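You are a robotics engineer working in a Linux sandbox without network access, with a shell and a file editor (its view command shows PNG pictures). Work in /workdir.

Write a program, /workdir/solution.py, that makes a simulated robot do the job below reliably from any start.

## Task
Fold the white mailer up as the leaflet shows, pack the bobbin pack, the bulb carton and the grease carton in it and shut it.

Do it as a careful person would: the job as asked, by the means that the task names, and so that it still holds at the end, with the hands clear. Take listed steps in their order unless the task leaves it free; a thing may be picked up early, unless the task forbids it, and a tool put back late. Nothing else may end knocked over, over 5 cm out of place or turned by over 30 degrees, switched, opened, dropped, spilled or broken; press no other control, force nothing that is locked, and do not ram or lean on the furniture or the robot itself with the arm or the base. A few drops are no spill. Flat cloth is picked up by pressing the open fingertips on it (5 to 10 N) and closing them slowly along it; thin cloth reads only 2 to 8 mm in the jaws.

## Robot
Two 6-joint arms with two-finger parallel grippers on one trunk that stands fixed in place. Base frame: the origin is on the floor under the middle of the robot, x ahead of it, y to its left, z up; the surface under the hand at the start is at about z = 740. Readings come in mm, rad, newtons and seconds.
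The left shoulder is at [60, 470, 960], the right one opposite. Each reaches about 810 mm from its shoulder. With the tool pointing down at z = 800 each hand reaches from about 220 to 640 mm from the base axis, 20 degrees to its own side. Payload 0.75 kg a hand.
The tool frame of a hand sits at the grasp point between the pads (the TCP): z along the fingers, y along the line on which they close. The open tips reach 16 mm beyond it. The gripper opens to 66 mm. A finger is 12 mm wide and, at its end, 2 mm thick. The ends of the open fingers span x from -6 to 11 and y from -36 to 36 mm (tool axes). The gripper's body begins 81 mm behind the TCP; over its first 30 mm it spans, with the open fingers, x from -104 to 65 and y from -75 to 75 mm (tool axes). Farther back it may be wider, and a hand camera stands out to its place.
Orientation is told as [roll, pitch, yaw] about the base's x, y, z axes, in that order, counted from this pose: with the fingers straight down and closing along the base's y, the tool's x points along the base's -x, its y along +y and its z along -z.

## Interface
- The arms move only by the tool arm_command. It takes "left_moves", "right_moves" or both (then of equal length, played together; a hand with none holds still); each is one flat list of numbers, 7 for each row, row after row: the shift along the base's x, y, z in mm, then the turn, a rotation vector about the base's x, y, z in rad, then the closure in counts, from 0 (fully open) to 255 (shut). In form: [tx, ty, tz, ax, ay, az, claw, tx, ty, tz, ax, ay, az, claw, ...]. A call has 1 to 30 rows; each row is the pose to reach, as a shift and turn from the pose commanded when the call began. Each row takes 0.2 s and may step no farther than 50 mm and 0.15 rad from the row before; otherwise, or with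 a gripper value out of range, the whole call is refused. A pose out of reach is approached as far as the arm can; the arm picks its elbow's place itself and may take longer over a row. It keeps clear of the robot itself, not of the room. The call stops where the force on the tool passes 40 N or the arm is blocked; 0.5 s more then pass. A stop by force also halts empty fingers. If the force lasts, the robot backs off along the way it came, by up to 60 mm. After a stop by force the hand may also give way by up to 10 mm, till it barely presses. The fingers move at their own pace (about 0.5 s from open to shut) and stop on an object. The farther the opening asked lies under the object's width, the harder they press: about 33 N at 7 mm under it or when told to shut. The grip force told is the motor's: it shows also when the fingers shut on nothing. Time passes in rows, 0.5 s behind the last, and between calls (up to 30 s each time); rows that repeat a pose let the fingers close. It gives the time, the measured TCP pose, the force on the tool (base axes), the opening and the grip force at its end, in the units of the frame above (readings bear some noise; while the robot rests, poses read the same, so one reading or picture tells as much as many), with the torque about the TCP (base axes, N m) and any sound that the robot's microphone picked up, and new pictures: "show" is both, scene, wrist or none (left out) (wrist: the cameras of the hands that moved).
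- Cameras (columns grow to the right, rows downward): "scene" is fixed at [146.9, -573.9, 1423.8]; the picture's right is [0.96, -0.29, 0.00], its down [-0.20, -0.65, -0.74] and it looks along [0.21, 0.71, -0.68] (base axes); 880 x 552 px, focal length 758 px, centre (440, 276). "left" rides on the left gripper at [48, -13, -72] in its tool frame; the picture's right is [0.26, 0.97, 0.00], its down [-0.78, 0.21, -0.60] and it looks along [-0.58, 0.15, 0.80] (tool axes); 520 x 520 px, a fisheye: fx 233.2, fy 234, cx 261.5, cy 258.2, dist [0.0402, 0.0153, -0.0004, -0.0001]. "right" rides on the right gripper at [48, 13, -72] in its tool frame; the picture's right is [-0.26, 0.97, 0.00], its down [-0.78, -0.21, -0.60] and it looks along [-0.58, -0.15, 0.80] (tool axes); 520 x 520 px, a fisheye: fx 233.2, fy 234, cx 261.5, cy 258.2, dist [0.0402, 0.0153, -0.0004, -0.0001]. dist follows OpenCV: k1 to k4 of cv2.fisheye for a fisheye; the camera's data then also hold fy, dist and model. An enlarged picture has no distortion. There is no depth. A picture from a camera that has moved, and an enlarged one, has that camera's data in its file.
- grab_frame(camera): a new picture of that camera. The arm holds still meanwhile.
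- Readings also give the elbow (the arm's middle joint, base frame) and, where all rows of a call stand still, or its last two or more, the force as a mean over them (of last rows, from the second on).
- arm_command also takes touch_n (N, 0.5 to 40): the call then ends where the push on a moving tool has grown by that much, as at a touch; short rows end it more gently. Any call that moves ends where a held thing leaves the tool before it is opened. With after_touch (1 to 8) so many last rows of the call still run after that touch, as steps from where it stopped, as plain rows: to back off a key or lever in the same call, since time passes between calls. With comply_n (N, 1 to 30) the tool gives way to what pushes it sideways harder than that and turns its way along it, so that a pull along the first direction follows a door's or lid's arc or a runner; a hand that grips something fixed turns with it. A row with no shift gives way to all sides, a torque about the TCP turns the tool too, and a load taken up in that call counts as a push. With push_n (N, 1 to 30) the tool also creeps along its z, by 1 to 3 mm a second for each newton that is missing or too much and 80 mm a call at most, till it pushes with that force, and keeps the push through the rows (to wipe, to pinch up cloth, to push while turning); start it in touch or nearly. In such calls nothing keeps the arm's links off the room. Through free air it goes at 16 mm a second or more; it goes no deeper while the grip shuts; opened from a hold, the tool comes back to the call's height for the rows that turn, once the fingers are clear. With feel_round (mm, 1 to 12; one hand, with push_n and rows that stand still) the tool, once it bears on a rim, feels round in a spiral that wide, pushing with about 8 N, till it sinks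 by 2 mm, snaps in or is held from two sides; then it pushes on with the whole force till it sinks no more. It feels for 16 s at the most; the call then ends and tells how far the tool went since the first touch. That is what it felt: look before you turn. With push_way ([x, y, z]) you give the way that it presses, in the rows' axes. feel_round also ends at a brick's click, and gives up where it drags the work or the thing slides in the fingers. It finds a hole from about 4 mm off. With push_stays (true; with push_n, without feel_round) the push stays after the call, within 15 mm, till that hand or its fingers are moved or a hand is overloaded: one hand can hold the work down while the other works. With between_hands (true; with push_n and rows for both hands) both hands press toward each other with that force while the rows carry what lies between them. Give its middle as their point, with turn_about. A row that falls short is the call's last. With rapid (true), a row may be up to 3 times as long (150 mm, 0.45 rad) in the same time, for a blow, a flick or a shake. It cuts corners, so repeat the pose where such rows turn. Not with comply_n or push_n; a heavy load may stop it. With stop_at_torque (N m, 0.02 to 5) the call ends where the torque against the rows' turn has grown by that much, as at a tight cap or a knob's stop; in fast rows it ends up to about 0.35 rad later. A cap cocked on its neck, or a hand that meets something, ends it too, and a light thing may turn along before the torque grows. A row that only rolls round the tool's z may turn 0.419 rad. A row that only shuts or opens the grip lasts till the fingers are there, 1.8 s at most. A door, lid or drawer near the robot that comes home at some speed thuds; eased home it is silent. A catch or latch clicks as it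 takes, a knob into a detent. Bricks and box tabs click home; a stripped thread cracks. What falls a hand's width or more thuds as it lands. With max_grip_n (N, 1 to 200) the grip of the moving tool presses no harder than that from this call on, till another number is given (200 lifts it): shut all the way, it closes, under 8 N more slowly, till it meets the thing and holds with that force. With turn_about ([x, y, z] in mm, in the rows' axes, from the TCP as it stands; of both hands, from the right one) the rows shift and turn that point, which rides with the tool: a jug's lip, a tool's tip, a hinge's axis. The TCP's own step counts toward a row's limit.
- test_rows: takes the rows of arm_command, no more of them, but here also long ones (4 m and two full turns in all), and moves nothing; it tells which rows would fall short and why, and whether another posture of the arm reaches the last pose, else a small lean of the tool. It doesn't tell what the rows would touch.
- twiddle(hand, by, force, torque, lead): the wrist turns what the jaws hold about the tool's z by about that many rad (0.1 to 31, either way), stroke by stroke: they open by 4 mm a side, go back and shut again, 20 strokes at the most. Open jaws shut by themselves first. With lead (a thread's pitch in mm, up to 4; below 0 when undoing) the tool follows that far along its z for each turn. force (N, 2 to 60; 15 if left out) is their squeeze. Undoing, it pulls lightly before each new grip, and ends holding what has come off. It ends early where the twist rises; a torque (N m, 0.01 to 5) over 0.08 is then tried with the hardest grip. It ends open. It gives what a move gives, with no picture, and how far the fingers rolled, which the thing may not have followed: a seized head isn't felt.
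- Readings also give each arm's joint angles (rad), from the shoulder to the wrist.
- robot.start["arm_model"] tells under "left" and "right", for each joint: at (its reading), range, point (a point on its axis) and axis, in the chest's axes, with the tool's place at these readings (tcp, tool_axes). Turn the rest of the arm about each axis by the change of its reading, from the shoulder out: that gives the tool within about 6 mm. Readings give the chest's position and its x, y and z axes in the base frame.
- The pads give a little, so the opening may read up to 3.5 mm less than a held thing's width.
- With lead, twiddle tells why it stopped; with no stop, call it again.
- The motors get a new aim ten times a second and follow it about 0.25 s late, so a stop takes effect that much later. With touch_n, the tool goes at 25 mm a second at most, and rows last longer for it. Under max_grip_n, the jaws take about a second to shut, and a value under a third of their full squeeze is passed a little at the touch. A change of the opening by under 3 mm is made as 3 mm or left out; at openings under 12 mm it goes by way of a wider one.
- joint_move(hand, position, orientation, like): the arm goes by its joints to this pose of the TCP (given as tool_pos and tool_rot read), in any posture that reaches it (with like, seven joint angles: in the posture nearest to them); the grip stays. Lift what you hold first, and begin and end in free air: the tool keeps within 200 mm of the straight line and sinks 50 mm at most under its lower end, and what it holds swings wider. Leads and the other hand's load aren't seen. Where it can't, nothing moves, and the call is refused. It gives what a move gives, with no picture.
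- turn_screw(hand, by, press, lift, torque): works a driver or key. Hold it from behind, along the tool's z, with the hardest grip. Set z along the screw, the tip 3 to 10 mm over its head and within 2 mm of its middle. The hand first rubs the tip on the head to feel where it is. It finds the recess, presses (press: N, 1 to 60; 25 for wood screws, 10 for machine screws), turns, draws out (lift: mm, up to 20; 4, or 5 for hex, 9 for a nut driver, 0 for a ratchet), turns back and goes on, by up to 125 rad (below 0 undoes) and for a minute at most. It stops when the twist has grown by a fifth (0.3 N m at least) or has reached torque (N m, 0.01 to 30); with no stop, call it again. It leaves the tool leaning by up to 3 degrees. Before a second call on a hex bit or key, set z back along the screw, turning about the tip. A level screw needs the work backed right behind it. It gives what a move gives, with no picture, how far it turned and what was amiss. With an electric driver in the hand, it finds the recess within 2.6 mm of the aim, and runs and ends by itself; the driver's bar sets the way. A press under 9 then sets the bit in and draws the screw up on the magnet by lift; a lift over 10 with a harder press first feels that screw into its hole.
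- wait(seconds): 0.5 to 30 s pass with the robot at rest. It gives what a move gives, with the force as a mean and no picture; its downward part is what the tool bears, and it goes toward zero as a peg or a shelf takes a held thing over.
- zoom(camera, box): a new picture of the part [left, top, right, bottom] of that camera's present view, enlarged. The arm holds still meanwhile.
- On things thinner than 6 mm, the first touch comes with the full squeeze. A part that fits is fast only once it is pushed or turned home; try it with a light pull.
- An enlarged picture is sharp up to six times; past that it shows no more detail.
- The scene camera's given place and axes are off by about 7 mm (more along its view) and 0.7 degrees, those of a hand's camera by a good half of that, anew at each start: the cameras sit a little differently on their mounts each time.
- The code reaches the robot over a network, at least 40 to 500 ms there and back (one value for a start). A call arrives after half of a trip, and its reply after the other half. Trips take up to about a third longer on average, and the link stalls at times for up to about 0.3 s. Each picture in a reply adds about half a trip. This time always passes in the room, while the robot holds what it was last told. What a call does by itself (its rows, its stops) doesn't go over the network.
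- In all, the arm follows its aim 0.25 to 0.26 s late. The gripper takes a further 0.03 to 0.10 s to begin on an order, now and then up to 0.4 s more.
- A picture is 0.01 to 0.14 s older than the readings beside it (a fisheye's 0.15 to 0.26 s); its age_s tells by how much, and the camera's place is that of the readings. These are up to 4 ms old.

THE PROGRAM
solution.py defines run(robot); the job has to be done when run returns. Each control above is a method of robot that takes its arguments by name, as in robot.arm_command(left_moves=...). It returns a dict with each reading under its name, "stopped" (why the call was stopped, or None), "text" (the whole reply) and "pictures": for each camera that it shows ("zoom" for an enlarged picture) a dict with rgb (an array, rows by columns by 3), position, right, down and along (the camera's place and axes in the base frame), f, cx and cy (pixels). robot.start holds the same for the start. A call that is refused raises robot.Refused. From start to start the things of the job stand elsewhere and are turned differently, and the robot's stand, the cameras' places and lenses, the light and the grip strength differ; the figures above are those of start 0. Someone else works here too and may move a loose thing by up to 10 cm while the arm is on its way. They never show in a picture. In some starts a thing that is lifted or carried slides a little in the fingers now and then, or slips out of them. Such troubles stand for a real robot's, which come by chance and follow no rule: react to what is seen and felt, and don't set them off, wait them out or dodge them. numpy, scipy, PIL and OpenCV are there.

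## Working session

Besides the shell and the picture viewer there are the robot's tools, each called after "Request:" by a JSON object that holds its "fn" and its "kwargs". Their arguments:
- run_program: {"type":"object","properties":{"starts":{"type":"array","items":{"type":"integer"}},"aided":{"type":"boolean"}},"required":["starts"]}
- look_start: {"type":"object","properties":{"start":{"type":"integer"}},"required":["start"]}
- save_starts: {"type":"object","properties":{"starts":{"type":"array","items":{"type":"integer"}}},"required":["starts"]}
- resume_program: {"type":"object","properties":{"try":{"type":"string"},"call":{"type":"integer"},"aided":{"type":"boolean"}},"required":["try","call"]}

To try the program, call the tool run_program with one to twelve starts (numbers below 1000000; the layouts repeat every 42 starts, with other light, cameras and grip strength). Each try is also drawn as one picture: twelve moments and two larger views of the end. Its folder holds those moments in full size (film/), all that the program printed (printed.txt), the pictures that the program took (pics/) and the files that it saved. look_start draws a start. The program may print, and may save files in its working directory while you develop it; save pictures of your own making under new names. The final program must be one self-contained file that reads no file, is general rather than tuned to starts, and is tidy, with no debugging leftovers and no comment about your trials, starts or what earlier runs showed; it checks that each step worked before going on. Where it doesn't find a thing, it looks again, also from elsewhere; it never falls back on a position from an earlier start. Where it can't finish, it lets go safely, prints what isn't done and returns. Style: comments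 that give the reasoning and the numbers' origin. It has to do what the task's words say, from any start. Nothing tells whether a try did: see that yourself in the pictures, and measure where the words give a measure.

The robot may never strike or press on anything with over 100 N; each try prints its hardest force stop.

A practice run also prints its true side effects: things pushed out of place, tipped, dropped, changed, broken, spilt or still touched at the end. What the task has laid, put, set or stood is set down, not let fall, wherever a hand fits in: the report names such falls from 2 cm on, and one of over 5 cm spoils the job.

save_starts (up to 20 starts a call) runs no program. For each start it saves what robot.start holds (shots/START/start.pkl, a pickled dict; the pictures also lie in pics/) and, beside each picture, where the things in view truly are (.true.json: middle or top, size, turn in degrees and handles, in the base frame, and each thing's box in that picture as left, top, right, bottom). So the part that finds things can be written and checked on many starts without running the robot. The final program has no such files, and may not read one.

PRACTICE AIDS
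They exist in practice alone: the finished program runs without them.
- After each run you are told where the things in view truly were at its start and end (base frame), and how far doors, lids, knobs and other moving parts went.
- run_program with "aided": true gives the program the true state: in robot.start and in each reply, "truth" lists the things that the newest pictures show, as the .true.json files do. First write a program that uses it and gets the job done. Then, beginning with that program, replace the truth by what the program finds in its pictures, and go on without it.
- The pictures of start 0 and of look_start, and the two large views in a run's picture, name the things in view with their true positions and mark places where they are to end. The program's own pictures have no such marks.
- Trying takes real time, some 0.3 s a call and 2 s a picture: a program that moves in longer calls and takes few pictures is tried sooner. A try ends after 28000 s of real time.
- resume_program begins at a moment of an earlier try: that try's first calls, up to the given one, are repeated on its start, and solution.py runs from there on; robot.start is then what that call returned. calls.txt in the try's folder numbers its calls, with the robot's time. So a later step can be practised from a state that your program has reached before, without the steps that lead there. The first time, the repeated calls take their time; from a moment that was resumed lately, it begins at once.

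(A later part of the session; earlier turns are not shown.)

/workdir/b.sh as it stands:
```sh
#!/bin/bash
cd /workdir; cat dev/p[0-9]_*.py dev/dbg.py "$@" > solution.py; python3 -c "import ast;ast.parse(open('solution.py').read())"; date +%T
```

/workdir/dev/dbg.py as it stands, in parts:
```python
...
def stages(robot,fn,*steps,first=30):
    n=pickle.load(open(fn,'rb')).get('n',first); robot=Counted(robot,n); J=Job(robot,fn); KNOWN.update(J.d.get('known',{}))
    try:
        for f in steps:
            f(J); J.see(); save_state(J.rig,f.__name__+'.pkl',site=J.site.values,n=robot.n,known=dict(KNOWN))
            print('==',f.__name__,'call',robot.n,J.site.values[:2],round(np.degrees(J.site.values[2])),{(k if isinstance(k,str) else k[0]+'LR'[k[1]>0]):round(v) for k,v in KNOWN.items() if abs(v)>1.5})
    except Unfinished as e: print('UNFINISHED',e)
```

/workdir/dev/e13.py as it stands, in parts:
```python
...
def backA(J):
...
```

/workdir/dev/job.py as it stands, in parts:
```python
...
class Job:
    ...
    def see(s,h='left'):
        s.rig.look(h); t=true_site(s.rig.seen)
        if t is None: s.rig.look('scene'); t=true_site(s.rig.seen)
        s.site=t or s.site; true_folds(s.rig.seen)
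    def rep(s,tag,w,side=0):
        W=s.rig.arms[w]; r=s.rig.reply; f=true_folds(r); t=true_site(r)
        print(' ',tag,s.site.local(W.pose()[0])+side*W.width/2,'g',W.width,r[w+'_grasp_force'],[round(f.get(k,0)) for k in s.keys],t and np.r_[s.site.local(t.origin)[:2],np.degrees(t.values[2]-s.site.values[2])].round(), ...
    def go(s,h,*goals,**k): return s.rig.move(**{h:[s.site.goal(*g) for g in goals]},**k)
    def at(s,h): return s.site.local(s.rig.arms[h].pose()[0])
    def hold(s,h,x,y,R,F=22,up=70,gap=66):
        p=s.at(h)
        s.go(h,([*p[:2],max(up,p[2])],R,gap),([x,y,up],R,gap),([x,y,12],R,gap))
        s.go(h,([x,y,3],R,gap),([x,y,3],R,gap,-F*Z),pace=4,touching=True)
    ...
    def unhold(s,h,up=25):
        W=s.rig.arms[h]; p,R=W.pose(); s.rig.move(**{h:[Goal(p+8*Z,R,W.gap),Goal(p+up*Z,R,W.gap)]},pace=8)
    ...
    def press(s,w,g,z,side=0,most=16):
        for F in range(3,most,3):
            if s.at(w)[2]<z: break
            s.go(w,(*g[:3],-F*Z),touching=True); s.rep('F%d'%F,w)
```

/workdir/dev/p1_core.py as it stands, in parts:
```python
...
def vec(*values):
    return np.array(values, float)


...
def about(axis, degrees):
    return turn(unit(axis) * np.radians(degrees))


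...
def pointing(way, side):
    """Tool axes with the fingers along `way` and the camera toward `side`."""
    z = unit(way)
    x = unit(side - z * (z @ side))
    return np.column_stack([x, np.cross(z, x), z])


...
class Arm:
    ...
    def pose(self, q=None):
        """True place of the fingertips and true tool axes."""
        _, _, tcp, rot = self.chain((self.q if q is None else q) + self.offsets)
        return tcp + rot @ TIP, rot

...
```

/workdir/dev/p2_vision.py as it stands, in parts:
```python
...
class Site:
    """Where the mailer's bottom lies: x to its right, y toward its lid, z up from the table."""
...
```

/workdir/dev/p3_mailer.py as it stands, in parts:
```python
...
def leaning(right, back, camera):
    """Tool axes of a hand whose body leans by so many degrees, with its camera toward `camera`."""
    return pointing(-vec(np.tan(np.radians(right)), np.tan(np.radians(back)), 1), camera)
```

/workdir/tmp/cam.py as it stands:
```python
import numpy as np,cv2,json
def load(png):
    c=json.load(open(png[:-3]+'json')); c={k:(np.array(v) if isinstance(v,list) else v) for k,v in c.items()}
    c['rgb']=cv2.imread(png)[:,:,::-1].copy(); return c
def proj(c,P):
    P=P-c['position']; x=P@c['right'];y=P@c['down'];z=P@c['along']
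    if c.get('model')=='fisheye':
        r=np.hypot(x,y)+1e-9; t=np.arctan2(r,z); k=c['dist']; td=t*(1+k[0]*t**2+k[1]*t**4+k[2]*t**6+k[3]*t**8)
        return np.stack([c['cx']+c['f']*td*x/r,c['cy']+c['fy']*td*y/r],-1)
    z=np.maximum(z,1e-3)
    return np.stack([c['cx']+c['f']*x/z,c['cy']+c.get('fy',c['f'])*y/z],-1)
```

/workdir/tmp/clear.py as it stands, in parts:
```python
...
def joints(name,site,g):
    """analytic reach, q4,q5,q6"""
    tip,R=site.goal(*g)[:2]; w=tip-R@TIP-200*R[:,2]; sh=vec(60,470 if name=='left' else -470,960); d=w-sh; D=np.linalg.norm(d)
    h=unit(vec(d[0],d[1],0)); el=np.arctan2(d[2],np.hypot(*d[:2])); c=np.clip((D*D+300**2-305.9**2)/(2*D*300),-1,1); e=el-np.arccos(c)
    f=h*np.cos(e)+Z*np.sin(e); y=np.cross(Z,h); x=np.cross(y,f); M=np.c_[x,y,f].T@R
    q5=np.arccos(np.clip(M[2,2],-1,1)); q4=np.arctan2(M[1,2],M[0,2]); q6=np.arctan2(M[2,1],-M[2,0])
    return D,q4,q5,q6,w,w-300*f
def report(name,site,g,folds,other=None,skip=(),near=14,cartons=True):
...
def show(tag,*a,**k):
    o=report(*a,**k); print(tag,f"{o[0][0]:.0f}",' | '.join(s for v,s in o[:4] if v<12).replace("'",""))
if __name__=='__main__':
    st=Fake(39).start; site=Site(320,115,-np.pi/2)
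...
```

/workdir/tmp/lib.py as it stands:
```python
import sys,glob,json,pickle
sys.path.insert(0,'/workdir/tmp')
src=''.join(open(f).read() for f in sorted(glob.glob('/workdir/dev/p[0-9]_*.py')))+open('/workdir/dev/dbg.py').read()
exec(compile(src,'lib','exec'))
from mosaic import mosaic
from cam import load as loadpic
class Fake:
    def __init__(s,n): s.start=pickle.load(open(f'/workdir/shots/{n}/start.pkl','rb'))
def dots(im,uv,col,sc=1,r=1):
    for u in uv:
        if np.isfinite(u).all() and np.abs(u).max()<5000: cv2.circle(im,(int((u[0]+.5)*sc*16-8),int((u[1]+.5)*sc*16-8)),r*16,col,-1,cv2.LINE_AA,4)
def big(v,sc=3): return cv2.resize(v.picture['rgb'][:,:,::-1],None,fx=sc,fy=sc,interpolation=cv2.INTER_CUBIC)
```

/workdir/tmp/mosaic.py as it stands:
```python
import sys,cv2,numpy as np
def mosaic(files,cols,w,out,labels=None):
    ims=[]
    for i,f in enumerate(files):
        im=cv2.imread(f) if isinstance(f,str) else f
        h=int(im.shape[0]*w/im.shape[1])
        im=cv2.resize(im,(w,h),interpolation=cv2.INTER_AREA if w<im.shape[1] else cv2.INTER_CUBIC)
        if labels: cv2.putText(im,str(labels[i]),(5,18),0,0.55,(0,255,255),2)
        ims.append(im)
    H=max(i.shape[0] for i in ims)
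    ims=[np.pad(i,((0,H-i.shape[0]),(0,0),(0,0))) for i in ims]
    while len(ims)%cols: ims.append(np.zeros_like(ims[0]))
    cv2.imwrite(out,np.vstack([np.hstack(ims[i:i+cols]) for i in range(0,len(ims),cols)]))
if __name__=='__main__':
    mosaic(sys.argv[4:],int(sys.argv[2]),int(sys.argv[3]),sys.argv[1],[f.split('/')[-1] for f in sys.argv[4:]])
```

Request:
{"fn": "resume_program", "kwargs": {"try": "032_start39", "call": 62, "aided": true}}

```text
start 39: the program ran to its end; ended at 183 s after 17 calls; force stops 2, the hardest at 46 N; side effects: none; picture: runs/034_start39/film.png
truly, at the start (base frame, mm): white mailer middle [320.0, 115.0, 741.0], turned -90.0 degrees; bobbin pack middle [511.0, -94.0, 748.0], turned -104.0 degrees; white mailer inside top [324.0, 115.0, 743.0], turned -90.0 degrees; bulb carton middle [423.0, -125.0, 753.0], turned 169.0 degrees; grease carton middle [324.0, -195.0, 750.0], turned -52.0 degrees; white mailer left back ear middle [399.0, 219.0, 741.0], turned to 0.0 degrees (shut 90.0, open 0.0); white mailer back wall middle [400.0, 115.0, 741.0], turned to -0.0 degrees (shut 90.0, open 0.0); white mailer left outer wall middle [319.0, 225.0, 741.0], turned to -0.0 degrees (shut 90.0, open 0.0); white mailer left lid wing middle [480.0, 207.0, 741.0], turned to 0.0 degrees (shut 90.0, open 0.0); white mailer left wall top middle [319.0, 255.0, 741.0], turned to 0.0 degrees (shut 90.0, open 0.0); white mailer lid middle [479.0, 115.0, 741.0], turned to -0.0 degrees (shut 90.0, open 0.0); white mailer left inner wall middle [319.0, 284.0, 741.0], turned to 0.0 degrees (shut 90.0, open 0.0); white mailer left front ear middle [240.0, 218.0, 741.0], turned to -0.0 degrees (shut 90.0, open 0.0); white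 mailer front wall middle [239.0, 115.0, 741.0], turned to -0.0 degrees (shut 90.0, open 0.0); white mailer right back ear middle [399.0, 12.0, 741.0], turned to 0.0 degrees (shut 90.0, open 0.0); white mailer right lid wing middle [480.0, 24.0, 741.0], turned to 0.0 degrees (shut 90.0, open 0.0)
truly, at the end (base frame, mm): white mailer middle [278.0, 64.0, 742.0], turned -77.0 degrees; bobbin pack middle [511.0, -94.0, 748.0], turned -104.0 degrees; white mailer inside top [282.0, 65.0, 743.0], turned -77.0 degrees; bulb carton middle [423.0, -125.0, 753.0], turned 169.0 degrees; grease carton middle [324.0, -195.0, 750.0], turned -52.0 degrees; white mailer right outer wall middle [304.0, -43.0, 742.0], turned to 0.8 degrees (shut 90.0, open 0.0); white mailer right wall top middle [311.0, -72.0, 743.0], turned to 5.9 degrees (shut 90.0, open 0.0); white mailer right front ear middle [226.0, -55.0, 742.0], turned to 1.3 degrees (shut 90.0, open 0.0); white mailer right inner wall middle [318.0, -100.0, 747.0], turned to 1.0 degrees (shut 90.0, open 0.0); white mailer right back ear middle [367.0, -21.0, 763.0], turned to -1.4 degrees (shut 90.0, open 0.0); white mailer front wall middle [200.0, 45.0, 742.0], turned to 0.8 degrees (shut 90.0, open 0.0); white mailer back wall middle [343.0, 79.0, 765.0], turned to 61.6 degrees (shut 90.0, open 0.0); white mailer right lid wing middle [410.0, 2.0, 829.0], turned to 0.6 degrees (shut 90.0, open 0.0); white mailer lid middle [389.0, 90.0, 828.0], turned to -12.4 degrees (shut 90.0, open 0.0); white mailer left lid wing middle [359.0, 169.0, 839.0], turned to 51.3 degrees (shut 90.0, open 0.0); white mailer left outer wall middle [253.0, 171.0, 742.0], turned to -0.1 degrees (shut 90.0, open 0.0)
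truly, parts that move: white mailer left back ear turns from 90 (shut) to 0 (open) degrees: 0 at the start, 0 to 0.1 on the way, 0.1 at the end; white mailer back wall turns from 90 (shut) to 0 (open) degrees: -0 at the start, -0 to 119.8 on the way, 61.6 at the end; white mailer left outer wall turns from 90 (shut) to 0 (open) degrees: -0 at the start, -0.4 to -0 on the way, -0.1 at the end; white mailer left lid wing turns from 90 (shut) to 0 (open) degrees: 0 at the start, 0 to 51.6 on the way, 51.3 at the end; white mailer left wall top turns from 90 (shut) to 0 (open) degrees: 0 at the start, 0 to 0 on the way, -0 at the end; white mailer lid turns from 90 (shut) to 0 (open) degrees: -0 at the start, -30.7 to 2.7 on the way, -12.4 at the end; white mailer left inner wall turns from 90 (shut) to 0 (open) degrees: 0 at the start, 0 to 0 on the way, -0 at the end; white mailer left front ear turns from 90 (shut) to 0 (open) degrees: -0 at the start, -0 to -0 on the way, -0 at the end
  135 [ 1.2 63.7 70.5] g 0.0 25.7 [51, 90, 2, -2] [ 6. -4.  2.] 
  168 [-0.4 63.4 72.7] g 0.0 0.0 [51, 80, 2, -1] [  3. -16.   8.] stopped in row 3 (left hand): the force on the too
  F3 [-20.6  78.1  46.3] g 0.0 0.3 [51, 84, 3, -1] [12. -5.  2.] stopped in row 5 (left hand): the force on the too
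  F6 [-8.9 55.9 33.3] g 0.0 0.1 [51, 119, -28, -4] [29.  2. -2.] 
  F9 [-7.9 54.9 32.4] g 0.0 0.1 [51, 119, -28, -5] [31.  1. -2.] 
  F12 [-7.7 54.1 31.9] g 0.0 0.0 [51, 120, -28, -6] [32.  1. -2.] 
  F15 [-7.6 46.1 23.5] g 0.0 0.0 [51, 120, -31, -8] [41. -6.  2.] 
  free [-201.2  129.3  116.1] g 0.0 0.0 [51, 62, -12, -1] [ 51. -37.   9.] 
== backB call 79 [278.  64.] -77 {'back': 62, 'topR': 6, 'lid': -12, 'wingL': 51}
```

```bash
cd /workdir && for r in 022 023 024 025 026 027 028 029 030; do echo "== $r"; tail -8 runs/${r}_start39/printed.txt | cut -c1-150; done; cat dev/e14.py
```

```text
== 022
   20 [120.8 -73.8  19.3] [ 1.  -2.3 -5.9] [0] 
   55 [108.9 -75.7  37.3] [-2.3 -5.6 -0.6] [0] 
   free [139.1 -72.1  79.5] [ 4.3  7.9 -3.8] [0] 
right lean 10 F 5 ('inner', 1)
   in [189.9  -0.1  -0.1] [-4.7 -8.4  2.9] [0, 0, 0] 
   20 [188.9  -0.2  14.8] [-0.3 -3.1 -5.9] [5, 3, 2] 
   55 [179.5   0.8  36.8] [ -5.8 -15.4   2.5] [5, 17, 15] 
   free [201.7   0.7  79.9] [ 5.6  8.  -2.8] [0, 1, -1] 
== 023
right F 7 ('front ear', 1)
   down [137.  -72.9  -0. ] 65.9 0.0 [0] 
   in [126.3 -72.1  -0.5] 23.0 6.6 [0] 
   10 [126.  -72.4   0.5] 20.8 5.5 [2] 
   25 [124.5 -72.1  11.3] 18.9 4.9 [14] 
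   50 [112.1 -71.9  33.4] 19.5 7.9 [43] 
   pinch [107.8 -71.5  38.2] 30.4 0.2 [48] stopped in row 4 (right hand): the force on the tool passed its limit at 40 N (the readings are from after 
   free [134.4 -70.7  79. ] 65.6 0.2 [25] 
== 024
  90 [-73.  102.   92.4] g 0.0 25.8 [0, 0, 0] [ 4. -2.] 
  105 [-72.   84.3  94.4] g 0.0 26.0 [0, 0, 0] [ 4. -2.] 
  120 [-72.   69.3  93.4] g 0.0 25.9 [0, 0, 0] [ 4. -2.] 
  135 [-72.2  54.1  87.6] g 0.0 25.7 [0, 0, 0] [ 4. -2.] 
  150 [-71.9  41.8  78.8] g 0.0 25.8 [0, 0, 0] [ 4. -2.] 
  165 [-72.4  34.4  68.2] g 0.0 25.8 [0, 0, 0] [ 4. -2.] 
  free [-125.8   36.5   97.3] g 50.2 0.2 [0, 0, 0] [0. 0.] 
0.0 -0.0
== 025
  50 [-67.6 142.9  70.7] g 2.6 33.6 [78, 16, 6] [18.  4.] 
  75 [-69.5 120.5  89.7] g 2.2 32.5 [79, 29, 8] [17.  3.] 
  100 [-68.8  96.8 101.2] g 1.9 32.9 [80, 39, 11] [17.  2.] 
  125 [-66.8  71.2 100.6] g 1.9 33.0 [81, 41, 28] [16.  2.] 
  150 [-65.8  47.7  84.3] g 1.9 33.2 [80, 37, 56] [16.  2.] 
  175 [-67.2  36.1  65.5] g 1.9 33.2 [78, 32, 78] [16.  2.] 
  free [-136.9   36.6   89.4] g 49.9 0.1 [45, 14, 78] [0. 0.] 
14.0 77.5
== 026
  pinch [-72.2 166.7  16.5] g 0.0 25.8 [0, 0, 0] [0. 0.] 
  10 0 [-72.3 163.4  37.5] [-71.2 162.5  35.3] g 0.0 25.9 [0, 0, 0] [ 4. -2.] 
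  20 0 [-72.3 155.5  56. ] [-70.  154.2  53.5] g 0.0 25.5 [0, 0, 0] [ 4. -2.] 
  20 -10 [-72.3 161.   46.5] [-71.8 160.3  44.7] g 0.0 25.8 [0, 0, 0] [ 4. -2.] 
  30 -20 [-72.3 157.1  54.8] [-71.2 156.2  50.3] g 0.0 25.7 [0, 0, 0] [ 4. -2.] 
  40 -30 [-72.3 151.8  62.4] [-71.6 150.9  58.1] g 0.0 25.6 [0, 0, 0] [ 4. -2.] 
  50 -40 [-72.3 145.3  68.9] [-72.3 145.5  65.7] g 0.0 25.7 [0, 0, 0] [ 4. -2.] 
  70 -60 [-72.3 129.3  78.1] [-71.5 129.8  75. ] g 0.0 26.1 [0, 0, 0] [ 4. -2.] 
== 027
  off [142.1 -72.    1.4] g 40.0 0.1 [0] [0. 0.] 
right ('inner', 1)
  stair -9 [4.5 3.3 0.5 0.  0. ]
  down [197.3   0.8   0. ] g 65.9 0.2 [0, 0, 0] [-1. -0.] 
  in [188.1   1.8  -0.3] g 35.5 4.8 [0, 0, 0] [-2.  -0.1] 
  eased [188.1   1.7  -0.4] g 34.9 2.6 [0, 0, 0] [-2.  -0.1] 
  top [176.3   2.   34.3] g 35.2 3.9 [0, 19, 22] [-2.  -0.1] 
  off [202.4  -0.4   8.1] g 40.0 0.0 [0, 3, 4] [-2.  -0.1] 
== 028
  pinch [-73.1 168.4  17.8] g 1.9 33.3 [90, 0, 0] [0. 0.] 
  10 0 [-72.3 163.4  37.5] [-71.3 163.8  33.8] g 1.9 33.0 [90, 6, 4] [ 0. -1.] 
  20 0 [-72.3 155.5  56. ] [-72.  156.   50.8] g 1.9 33.0 [90, 14, 5] [ 0. -1.] 
  20 -10 [-72.3 161.   46.5] [-73.  161.2  42.4] g 1.9 33.4 [89, 14, -4] [ 0. -1.] 
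  30 -20 [-72.3 157.1  54.8] [-74.1 157.5  48.3] g 1.9 32.8 [89, 16, -4] [ 0. -2.] 
  40 -30 [-72.3 151.8  62.4] [-74.7 152.9  56.3] g 1.9 32.8 [88, 20, -3] [-1. -2.] 
  50 -40 [-72.3 145.3  68.9] [-75.8 147.8  63. ] g 1.9 33.3 [88, 24, -3] [-0.9 -3. ] 
  70 -60 [-72.3 129.3  78.1] [-79.  135.9  74.4] g 1.9 32.9 [88, 31, -3] [-1.9 -4. ] 
== 029
  112 [-73.2  -5.5  99. ] g 0.0 24.7 [2, 0, 0] [0. 0.] 
  free [-72.2 -37.  125.9] g 30.1 0.1 [2, 0, 0] [0. 0.] 
== backA call 66 [320. 116.] -90 {'wingL': 2}
  90 [-59.5  59.   45.4] g 0.0 26.0 [2, 0, 0, 0] [0. 0.] 
  130 [-60.   30.1  37.4] g 0.0 25.7 [2, 0, 0, 0] [0. 0.] 
  176 [-60.2  13.5   9.5] g 0.0 25.9 [2, 0, 0, 0] [0. 0.] 
  free [-97.5 121.2  79. ] g 0.0 25.5 [2, 0, 0, 0] [0. 0.] 
== backB call 74 [320. 116.] -90 {'wingL': 2}
== 030
8 [-115.2  174.2    1.1] 25.6 4.2 3.3 [ 2.1  5.4 -5.5]
9 [-115.1  174.6    1.2] 25.3 3.5 3.5 [ 6.6  2.6 -6.9]
10 [-115.2  174.7    3. ] 25.0 3.5 5.7 [ 8.5  2.1 -6.3]
11 [-114.8  174.6    4. ] 25.0 3.3 6.8 [ 7.9  2.9 -6.2]
12 [-114.9  174.8    5.8] 25.0 3.3 9.4 [ 6.   3.  -6.9]
13 [-114.8  174.8    6.2] 25.0 3.5 9.9 [ 3.3  5.6 -6.7]
14 [-114.5  174.8    8. ] 25.0 2.5 12.1 [ 6.4  3.5 -6.4]
== fine call 62 [322. 119.] -91 {'wingL': 12}
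def zoomtip(J,w,p,name,half=22):
    v=J.rig.look(w); u=v.project(J.site.world(p)); z=J.robot.zoom(camera=w,box=[float(u[0]-half),float(u[1]-half),float(u[0]+half),float(u[1]+half)])
    cv2.imwrite(name,z['pictures']['zoom']['rgb'][:,:,::-1])
def fine(J):
    s=J; w='left'; o=vec(-72.3,168,0); out=-X; r=43.4; s.keys=[('wing',-1)]; F=4.5
    R=leaning(-9,0,-Y); side=R[:,1]*np.sign(R[:,1]@out); W=s.rig.arms[w]
    def rep(t): print(t,(s.at(w)+side*W.width/2),W.width,s.rig.reply['left_grasp_force'],true_folds(s.rig.reply)[('wing',-1)],W.force)
    print(s.at(w),W.gap,W.width)
    p0,R0=W.pose(W.aim); rep(0); zoomtip(J,w,s.at(w)+side*W.width/2,'z0.png',40)
    for k in range(1,15):
        J.rig.move(left=Goal(p0+Z*k*1.3-J.site.rot@out*k*.2,R0,0),touching=True,max_grip_n=F); rep(k)
        if k in(7,9): zoomtip(J,w,s.at(w)+side*W.width/2,f'z{k}.png',40)
def pre(J):
    s=J; w='left'; o=vec(-72.3,168,0); out=-X; r=43.4; s.keys=[('wing',-1)]; F=4.5
    J.see(); J.go('right',([120,50,100],leaning(20,0,-X),66)); J.go('left',([-150,60,100],leaning(0,0,-Y),60))
    J.hold('right',50,120,32); J.see()
    R=leaning(-9,0,-Y); side=R[:,1]*np.sign(R[:,1]@out); W=s.rig.arms[w]
    G=lambda rad,a,g,f=(0,0,0),dz=0,claw=None:(o+rad*(np.cos(np.radians(a))*out+np.sin(np.radians(a))*Z)+dz*Z-side*g/2,R,g if claw is None else claw,vec(*f))
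    s.go(w,G(r+6,0,66,dz=70),G(r+6,0,66,dz=14)); s.go(w,G(r+6,0,66,dz=-7),pace=3,touching=True)
    for _ in range(2): s.go(w,*[G(r+6,0,66,dz=-7,claw=0)]*2,touching=True,max_grip_n=F)
def run(robot): stages(robot,'/workdir/dev/st39.pkl',pre,fine)
```

View /workdir/runs/034_start39/film.png

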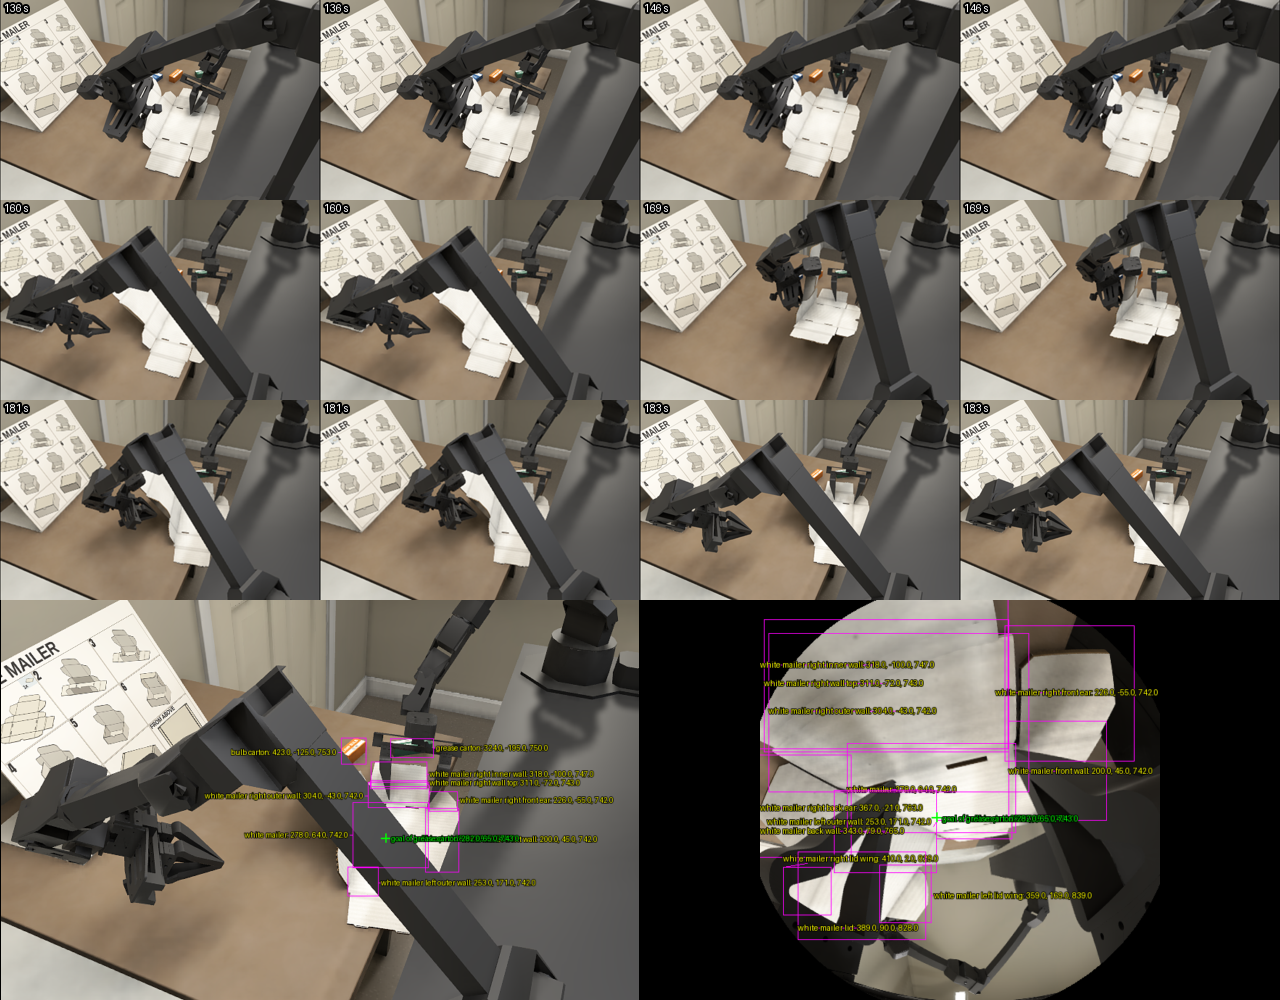

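```bash
cd /workdir/tmp && cat >> lib.py <<'EOF'
def cs(t): return np.cos(np.radians(t))
def sn(t): return np.sin(np.radians(t))
def rad(t): return vec(0,cs(t),sn(t))
def hp(az,lean,cam=-1):
    d=vec(cs(az),sn(az),0); return pointing(-Z-np.tan(np.radians(lean))*d,cam*d)
import itertools
EOF
cat > s6.py <<'EOF'
from clear import *
site=Site(325,105,-np.pi/2)
def B(th,x1,roll,off=0):
    lam=np.interp(th,(60,90,130,172),(35,30,20,15)); el=np.interp(th,(60,90,130,172),(33,40,65,80))
    b=-np.sin(np.radians(lam))*X+np.cos(np.radians(lam))*rad(el)
    return vec(np.interp(th,(80,105),(-60,x1)),54,1.5)+43*rad(th)+4*rad(th-90)+off*b,pointing(-b,X)@about(Z,roll),0
for H in [(vec(125,-15,3),hp(0,30),66),(vec(125,-46,3),hp(0,31),66),(vec(125,-46,3),hp(8,31),66),(vec(128,-48,3),hp(8,31,1),66)]:
  for x1 in (10,):
    print(H[0],x1)
    for th in (60,90,110,125,140,155):
        f={'back':th,('wing',-1):52}
        show(f' {th} L','left',site,B(th,x1,250),f,other=H,near=10,skip=('back',)); show(f'     R','right',site,H,f,skip=(('outer',1),('front ear',1),('top',1),('inner',1)),near=0)
EOF
python3 s6.py
```

```text
[125. -15.   3.] 10
 60 L -2 f-@24-lid:0 | f-@24-(wing, -1):0 | d405@110-flap:11 | f-@18-(back ear, -1):6
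     R -1 q5:0.39 | d405-table:11
 90 L -3 d405@110-flap:11 | f-@12-lid:2 | f-@54-(wing, -1):13
     R -1 q5:0.39 | d405-table:11
 110 L 4 f-@12-lid:5 | rail@90-(wing, -1):18
     R -10 eye@96-(wing, 1):1 | q5:0.39 | d405-table:11 | f+@33-(back ear, 1):9
 125 L 6 f-@12-lid:6
     R -10 eye@88-(wing, 1):0 | q5:0.39 | f+@27-(back ear, 1):3 | d405-table:11
 140 L 8 f-@12-lid:9
     R -1 f+@18-(back ear, 1):0 | q5:0.39 | d405-table:11 | eye@88-(wing, 1):20
 155 L 11 f-@12-lid:11
     R -1 q5:0.39 | f+@12-(back ear, 1):0 | d405-table:11 | f-@54-(wing, 1):15
[125. -46.   3.] 10
 60 L -2 f-@24-lid:0 | f-@24-(wing, -1):0 | d405@110-flap:11 | f-@18-(back ear, -1):6
     R -4 q5:0.33 | d405-table:9 | rail-slab:20
 90 L -3 d405@110-flap:11 | f-@12-lid:2 | f-@54-(wing, -1):13
     R -4 q5:0.33 | d405-table:9 | rail-slab:20
 110 L 4 f-@12-lid:5 | rail@90-(wing, -1):18
     R -4 q5:0.33 | d405-table:9 | rail-slab:20
 125 L 6 f-@12-lid:6
     R -10 eye@88-(wing, 1):0 | q5:0.33 | d405-table:9 | rail-slab:20
 140 L 8 f-@12-lid:9
     R -4 q5:0.33 | d405-table:9 | rail-slab:20 | eye@88-(wing, 1):19
 155 L 11 f-@12-lid:11
     R -4 q5:0.33 | d405-table:9 | rail-slab:20
[125. -46.   3.] 10
 60 L -2 f-@24-lid:0 | f-@24-(wing, -1):0 | d405@110-flap:11 | f-@18-(back ear, -1):6
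     R -1 d405-table:9 | q5:0.43 | rail-slab:24
 90 L -3 d405@110-flap:11 | f-@12-lid:2 | f-@54-(wing, -1):13
     R -1 d405-table:9 | q5:0.43 | rail-slab:24
 110 L 4 f-@12-lid:5 | rail@90-(wing, -1):18
     R -1 d405-table:9 | q5:0.43 | rail-slab:24
 125 L 6 f-@12-lid:6
     R -10 eye@88-(wing, 1):0 | d405-table:9 | q5:0.43 | rail-slab:24
 140 L 8 f-@12-lid:9
     R -1 d405-table:9 | q5:0.43 | f+@54-(wing, 1):14 | rail-slab:24
 155 L 11 f-@12-lid:11
     R -1 d405-table:9 | q5:0.43 | rail-slab:24
[128. -48.   3.] 10
 60 L -2 f-@24-lid:0 | f-@24-(wing, -1):0 | d405@110-flap:11 | f-@18-(back ear, -1):6
     R 2 q5:0.43 | rail-slab:21 | eye-table:17
 90 L -3 d405@110-flap:11 | f-@12-lid:2 | f-@54-(wing, -1):13
     R 2 q5:0.43 | rail-slab:21 | eye-table:17
 110 L 4 f-@12-lid:5 | rail@90-(wing, -1):18
     R 2 q5:0.43 | rail@90-(wing, 1):15 | rail-slab:21 | eye-table:17
 125 L 6 f-@12-lid:6
     R 2 q5:0.43 | d405@110-flap:17 | rail-slab:21 | eye-table:17
 140 L 8 f-@12-lid:9 | other:59
     R 2 q5:0.43 | rail-slab:21 | eye-table:17 | f-@51-(wing, 1):15
 155 L 5 other:50 | f-@12-lid:11
     R 2 q5:0.43 | rail-slab:21 | eye-table:17 | f-@30-(wing, 1):15
```

```bash
cd /workdir && cat runs/034_start39/calls.txt | tail -22 | cut -c1-200; python3 - <<'EOF'
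from PIL import Image
import glob
fs=sorted(glob.glob('runs/034_start39/film/*')); print(fs)
a=[Image.open(fs[i]) for i in (6,8)]; print(a[0].size)
W,H=a[0].size
m=Image.new('RGB',(1400,700))
for k,i in enumerate(a): m.paste(i.crop((int(W*.25),int(H*.1),int(W*.25)+int(H*.8),int(H*.9))).resize((700,700),Image.LANCZOS),(700*k,0))
m.save('tmp/m.png')
EOF
```

```text
58 126.2 s arm_command
59 132.9 s arm_command
60 134.8 s arm_command
61 136.5 s arm_command
62 136.6 s grab_frame
63 139.1 s arm_command
64 145.8 s arm_command
65 150.5 s arm_command
66 152.8 s arm_command
67 153.0 s grab_frame
68 159.8 s arm_command
69 163.7 s arm_command
70 169.4 s arm_command
71 170.5 s arm_command
72 172.2 s arm_command
73 173.5 s arm_command
74 174.3 s arm_command
75 175.2 s arm_command
76 176.1 s arm_command
77 180.9 s arm_command
78 183.0 s arm_command
79 183.2 s grab_frame
['runs/034_start39/film/00_136s.png', 'runs/034_start39/film/01_136s.png', 'runs/034_start39/film/02_146s.png', 'runs/034_start39/film/03_146s.png', 'runs/034_start39/film/04_160s.png', 'runs/034_start39/film/05_160s.png', 'runs/034_start39/film/06_169s.png', 'runs/034_start39/film/07_169s.png', 'runs/034_start39/film/08_181s.png', 'runs/034_start39/film/09_181s.png', 'runs/034_start39/film/10_183s.png', 'runs/034_start39/film/11_183s.png']
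(640, 400)
```

View /workdir/tmp/m.png

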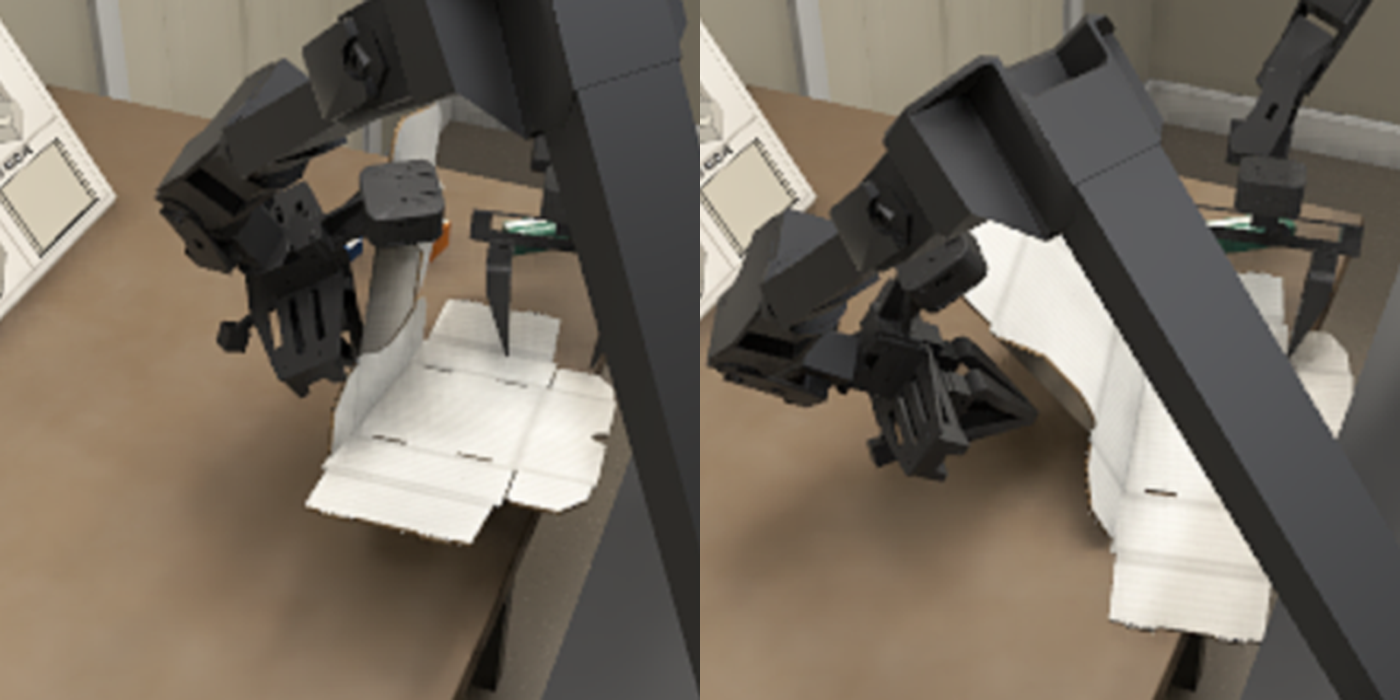

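```bash
cd /workdir/tmp && cat > s7.py <<'EOF'
from clear import *
from multiprocessing import Pool
site=Site(325,105,-np.pi/2)
def B(th,x,lam,el,roll):
    b=-sn(lam)*X+cs(lam)*rad(el)
    return vec(x,54,1.5)+43*rad(th)+4*rad(th-90),pointing(-b,X)@about(Z,roll),0
def ev(a):
    th,x,lam,el,roll=a; o=[]
    for lag in (2,-8):
        o+=report('left',site,B(*a),{'back':th+lag,('wing',-1):52},near=58,cartons=False)[:2]
        if o[0][0]<-5: break
    o.sort(); return o[0][0],a,o[0][1]
if __name__=='__main__':
    A=[(th,x,lam,el,roll) for th in (45,65,90,120,150) for x in (-65,-30,5) for lam in (0,20,35,50) for el in (range(th-70,th-9,12)) if 10<el<110 for roll in range(0,360,30)]
    print(len(A)); R=Pool(2).map(ev,A,50); pickle.dump(R,open('s7.pkl','wb'))
    for th in (45,65,90,120,150):
        for x in (-65,-30,5):
            print(th,x,' '.join(f"{r[1][2:]}:{r[0]:.0f}".replace(' ','') for r in sorted([r for r in R if r[1][:2]==(th,x)],reverse=True)[:8]))
EOF
time python3 s7.py
```

```text
3024
45 -65 (50,35,240):-10 (35,35,330):-10 (35,35,180):-11 (20,35,0):-12 (20,23,270):-12 (35,35,150):-12 (35,35,300):-12 (50,35,210):-12
45 -30 (50,35,240):-11 (50,35,270):-13 (50,35,210):-13 (35,35,210):-13 (35,35,180):-13 (35,35,330):-14 (35,35,300):-14 (35,35,270):-14
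45 5 (50,35,270):-14 (50,35,240):-14 (50,35,210):-14 (35,35,330):-14 (35,35,270):-14 (35,35,240):-14 (35,35,210):-14 (35,35,180):-14
65 -65 (50,43,240):6 (50,43,210):1 (50,43,180):-2 (50,55,240):-3 (50,43,150):-4 (50,55,210):-4 (35,31,270):-4 (50,55,120):-5
65 -30 (50,31,240):-7 (50,31,210):-7 (50,31,270):-8 (20,19,300):-9 (20,19,270):-9 (35,31,270):-9 (50,43,240):-10 (35,43,270):-10
65 5 (20,31,120):-11 (20,31,150):-12 (50,31,270):-13 (50,31,210):-13 (35,31,150):-13 (20,31,240):-13 (20,31,180):-13 (20,31,30):-13
90 -65 (20,32,210):13 (50,44,210):12 (35,32,240):11 (35,32,210):11 (50,44,240):10 (50,56,120):9 (50,56,330):8 (50,56,210):8
90 -30 (20,32,150):4 (50,32,210):1 (20,20,270):-1 (50,32,240):-2 (35,32,150):-2 (20,32,120):-2 (20,32,240):-2 (35,32,210):-3
90 5 (20,32,150):1 (20,32,120):-2 (20,32,330):-5 (35,32,120):-5 (20,44,240):-5 (20,32,30):-5 (35,32,150):-6 (20,32,180):-6
120 -65 (20,50,180):30 (20,50,0):29 (20,50,150):28 (20,50,90):27 (20,50,240):27 (20,50,120):26 (20,50,60):26 (20,50,30):26
120 -30 (20,50,120):23 (20,50,150):20 (20,50,60):20 (20,50,90):20 (20,50,240):20 (20,50,330):19 (20,50,180):19 (20,50,0):19
120 5 (20,50,120):22 (20,50,150):20 (20,50,90):20 (20,50,330):17 (20,50,210):17 (20,50,30):17 (20,50,180):16 (20,50,60):16
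150 -65 (0,80,90):31 (0,80,180):29 (0,80,0):29 (0,80,60):26 (0,80,120):26 (0,80,150):26 (0,80,30):26 (0,80,240):25
150 -30 (0,80,90):31 (0,80,180):29 (0,80,0):29 (0,80,120):26 (0,80,60):26 (0,80,150):26 (0,80,30):26 (0,80,240):25
150 5 (0,80,90):31 (0,80,180):29 (0,80,0):29 (0,80,120):26 (0,80,60):26 (0,80,150):26 (0,80,30):26 (0,80,240):25
real	0m14.652s
user	0m27.864s
sys	0m0.216s
```

```bash
cd /workdir/tmp && cat > s8.py <<'EOF'
from clear import *
site=Site(325,105,-np.pi/2)
H=(vec(128,-48,3),hp(8,31,1),66)
def B(th,T):
    x,lam,el,roll=[np.interp(th,T[:,0],T[:,k]) for k in (1,2,3,4)]
    b=-sn(lam)*X+cs(lam)*rad(el)
    return vec(x,54,1.5)+43*rad(th)+4*rad(th-90),pointing(-b,X)@about(Z,roll),0
for T in [[(45,-68,58,35,230),(65,-68,52,40,230),(90,-65,38,35,220),(105,-55,28,38,225),(125,-5,20,50,245),(160,10,15,78,260)]]:
    T=np.array(T,float)
    for th in (45,55,65,78,90,105,115,125,140,160):
        for lag in (0,-9): show(f'{th} {lag}','left',site,B(th,T),{'back':th+lag,('wing',-1):52},other=H,near=58,cartons=False)
        print('     ',np.round(joints('left',site,B(th,T))[:4],2).tolist())
EOF
python3 s8.py
```

```text
45 0 -19 eye-table:-9 | f-@60-(back ear, -1):14
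45 -9 -19 eye-table:-9 | f-@60-(back ear, -1):13 | f-@60-(wing, -1):14
      [476.67, -1.21, 1.45, 2.36]
55 0 -8 eye-table:2 | f-@60-(back ear, -1):17
55 -9 -8 eye-table:2 | f-@60-(wing, -1):15 | f-@60-(back ear, -1):16
      [473.73, -1.16, 1.43, 2.36]
65 0 2 eye-table:12
65 -9 2 eye-table:12 | f-@60-(wing, -1):17 | f-@60-(back ear, -1):19
      [469.91, -1.12, 1.41, 2.37]
78 0 8 eye-table:18
78 -9 6 d405@110-flap:19 | eye-table:18
      [484.16, -1.01, 1.47, 2.15]
90 0 12 
90 -9 12 
      [498.02, -0.93, 1.54, 1.97]
105 0 24 
105 -9 16 
      [510.32, -0.8, 1.57, 1.99]
115 0 33 
115 -9 18 
      [511.52, -0.74, 1.49, 2.13]
125 0 32 
125 -9 21 
      [514.81, -0.68, 1.41, 2.25]
140 0 16 
140 -9 16 
      [487.34, -0.59, 1.18, 2.38]
160 0 4 other:48
160 -9 4 other:48
      [453.02, -0.45, 0.85, 2.45]
```

```bash
cd /workdir && cat > dev/e15.py <<'EOF'
def backB(J):
    J.keys=[('wing',-1),'back','lid',('back ear',1)]
    J.go('right',([110,-30,40],leaning(25,0,-X),66))
    J.hold('right',128,-48,hp(8,31,1),up=40,F=25); J.see()
    T=np.array([(45,-68,48,42,242),(65,-68,50,42,235),(90,-65,38,35,220),(105,-55,28,38,225),(125,-5,20,50,245),(160,0,18,72,265)],float)
    def B(th,off=0):
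        x,lam,el,roll=[np.interp(th,T[:,0],T[:,k]) for k in (1,2,3,4)]
        b=-sn(lam)*X+cs(lam)*rad(el)
        return vec(x,54,1.5)+43*rad(th)+4*rad(th-90)+off*vec(-1,.2,.35),pointing(-b,X)@about(Z,roll),0
    J.go('left',([-200,130,110],B(45)[1],0),B(36,90),B(36))
    for t0,t1 in((40,70),(75,105),(110,135),(140,168)):
        J.go('left',*[B(t) for t in np.linspace(t0,t1,6)],pace=8,touching=True); J.rep(t1,'left')
    J.press('left',B(168),18)
    J.go('left',*[B(t) for t in np.linspace(160,85,10)],pace=15); J.go('left',B(80,60),(vec(-200,130,120),B(85)[1],0)); J.rep('free','left')
def run(robot): stages(robot,'/workdir/dev/backA.pkl',backB)
EOF
./b.sh dev/job.py dev/e15.py
```

```text
00:41:50
```

Request:
{"fn": "resume_program", "kwargs": {"try": "032_start39", "call": 62, "aided": true}}

```text
start 39: the program ran to its end; ended at 182 s after 14 calls; force stops 0; side effects: parcel right front ear is still touched; parcel right side is still touched; picture: runs/035_start39/film.png
truly, at the start (base frame, mm): white mailer middle [320.0, 115.0, 741.0], turned -90.0 degrees; bobbin pack middle [511.0, -94.0, 748.0], turned -104.0 degrees; white mailer inside top [324.0, 115.0, 743.0], turned -90.0 degrees; bulb carton middle [423.0, -125.0, 753.0], turned 169.0 degrees; grease carton middle [324.0, -195.0, 750.0], turned -52.0 degrees; white mailer left back ear middle [399.0, 219.0, 741.0], turned to 0.0 degrees (shut 90.0, open 0.0); white mailer back wall middle [400.0, 115.0, 741.0], turned to -0.0 degrees (shut 90.0, open 0.0); white mailer left outer wall middle [319.0, 225.0, 741.0], turned to -0.0 degrees (shut 90.0, open 0.0); white mailer left lid wing middle [480.0, 207.0, 741.0], turned to 0.0 degrees (shut 90.0, open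 0.0); white mailer left wall top middle [319.0, 255.0, 741.0], turned to 0.0 degrees (shut 90.0, open 0.0); white mailer lid middle [479.0, 115.0, 741.0], turned to -0.0 degrees (shut 90.0, open 0.0); white mailer left inner wall middle [319.0, 284.0, 741.0], turned to 0.0 degrees (shut 90.0, open 0.0); white mailer left front ear middle [240.0, 218.0, 741.0], turned to -0.0 degrees (shut 90.0, open 0.0); white mailer front wall middle [239.0, 115.0, 741.0], turned to -0.0 degrees (shut 90.0, open 0.0); white mailer right back ear middle [399.0, 12.0, 741.0], turned to 0.0 degrees (shut 90.0, open 0.0); white mailer right lid wing middle [480.0, 24.0, 741.0], turned to 0.0 degrees (shut 90.0, open 0.0)
truly, at the end (base frame, mm): white mailer middle [290.0, 121.0, 742.0], turned -77.0 degrees; bobbin pack middle [511.0, -94.0, 748.0], turned -104.0 degrees; white mailer inside top [294.0, 121.0, 743.0], turned -77.0 degrees; bulb carton middle [423.0, -125.0, 753.0], turned 169.0 degrees; grease carton middle [324.0, -195.0, 750.0], turned -52.0 degrees; white mailer right front ear middle [235.0, 2.0, 741.0], turned to -0.0 degrees (shut 90.0, open 0.0); white mailer right wall top middle [320.0, -16.0, 741.0], turned to 1.9 degrees (shut 90.0, open 0.0); white mailer right outer wall middle [314.0, 13.0, 741.0], turned to -0.2 degrees (shut 90.0, open 0.0); white mailer right inner wall middle [326.0, -45.0, 742.0], turned to -0.0 degrees (shut 90.0, open 0.0); white mailer right back ear middle [376.0, 34.0, 764.0], turned to -1.1 degrees (shut 90.0, open 0.0); white mailer front wall middle [211.0, 103.0, 741.0], turned to -0.0 degrees (shut 90.0, open 0.0); white mailer left lid wing middle [356.0, 221.0, 844.0], turned to 51.4 degrees (shut 90.0, open 0.0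); white mailer right lid wing middle [407.0, 53.0, 838.0], turned to 0.2 degrees (shut 90.0, open 0.0); white mailer back wall middle [354.0, 135.0, 766.0], turned to 64.3 degrees (shut 90.0, open 0.0); white mailer left back ear middle [331.0, 236.0, 764.0], turned to -1.4 degrees (shut 90.0, open 0.0); white mailer tuck flap middle [418.0, 149.0, 905.0], turned to 0.1 degrees (shut 90.0, open 0.0)
truly, parts that move: white mailer left back ear turns from 90 (shut) to 0 (open) degrees: 0 at the start, -1.5 to 0.1 on the way, -1.4 at the end; white mailer back wall turns from 90 (shut) to 0 (open) degrees: -0 at the start, -0 to 135 on the way, 64.3 at the end; white mailer left outer wall turns from 90 (shut) to 0 (open) degrees: -0 at the start, -0.2 to -0 on the way, 0 at the end; white mailer left lid wing turns from 90 (shut) to 0 (open) degrees: 0 at the start, 0 to 51.6 on the way, 51.4 at the end; white mailer left wall top turns from 90 (shut) to 0 (open) degrees: 0 at the start, 0 to 0 on the way, -0 at the end; white mailer lid turns from 90 (shut) to 0 (open) degrees: -0 at the start, -0.8 to 1.6 on the way, 0.4 at the end; white mailer left inner wall turns from 90 (shut) to 0 (open) degrees: 0 at the start, 0 to 0 on the way, -0 at the end; white mailer left front ear turns from 90 (shut) to 0 (open) degrees: -0 at the start, -0 to -0 on the way, -0 at the end
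  70 [-67.3  76.6  39.3] g 0.0 25.7 [51, 65, -1, 0] [-0. -1.  0.] 
  105 [-54.4  49.6  42.6] g 0.0 25.7 [51, 78, 0, -1] [ -3. -12.   5.] 
  135 [-3.8 35.2 34.1] g 0.0 25.9 [51, 96, 2, -1] [ -3. -21.   8.] 
  168 [ 0.8 22.1 17.3] g 0.0 26.1 [51, 135, 2, -1] [ -4. -21.   8.] 
  free [-200.4  131.2  121.4] g 0.0 26.1 [51, 64, 2, -1] [ -4. -21.   9.] 
== backB call 76 [290. 121.] -77 {'back': 64, 'topR': 2, 'wingL': 51}
```

```bash
cd /workdir && cat > dev/e16.py <<'EOF'
def tilt(J):
    J.go('right',([110,-30,40],leaning(25,0,-X),66))
    for (x,y,az,lean,cam) in ((128,-48,8,31,1),(125,-15,0,30,-1)):
        R=hp(az,lean,cam); d=vec(cs(az),sn(az),0)
        J.hold('right',x,y,R,up=40,F=25)
        for a in (0,.5,1,1.5,2,1,.5,0,-.5,-1,-1.5,-2,-3,-1,0):
            J.go('right',([x,y,3],about(d,a)@R,66,-25*Z),touching=True)
            W=J.rig.arms['right']; p,r=W.pose(); F=J.site.rot.T@W.force; T=J.site.rot.T@vec(*J.rig.reply['right_torque'])
            print(a,round(np.degrees(np.arcsin(r[2,1])),2),J.at('right'),F,round(T@d,2),W.width)
        J.unhold('right',40)
def run(robot): stages(robot,'/workdir/dev/backA.pkl',tilt)
EOF
./b.sh dev/job.py dev/e16.py
```

```text
00:43:55
```

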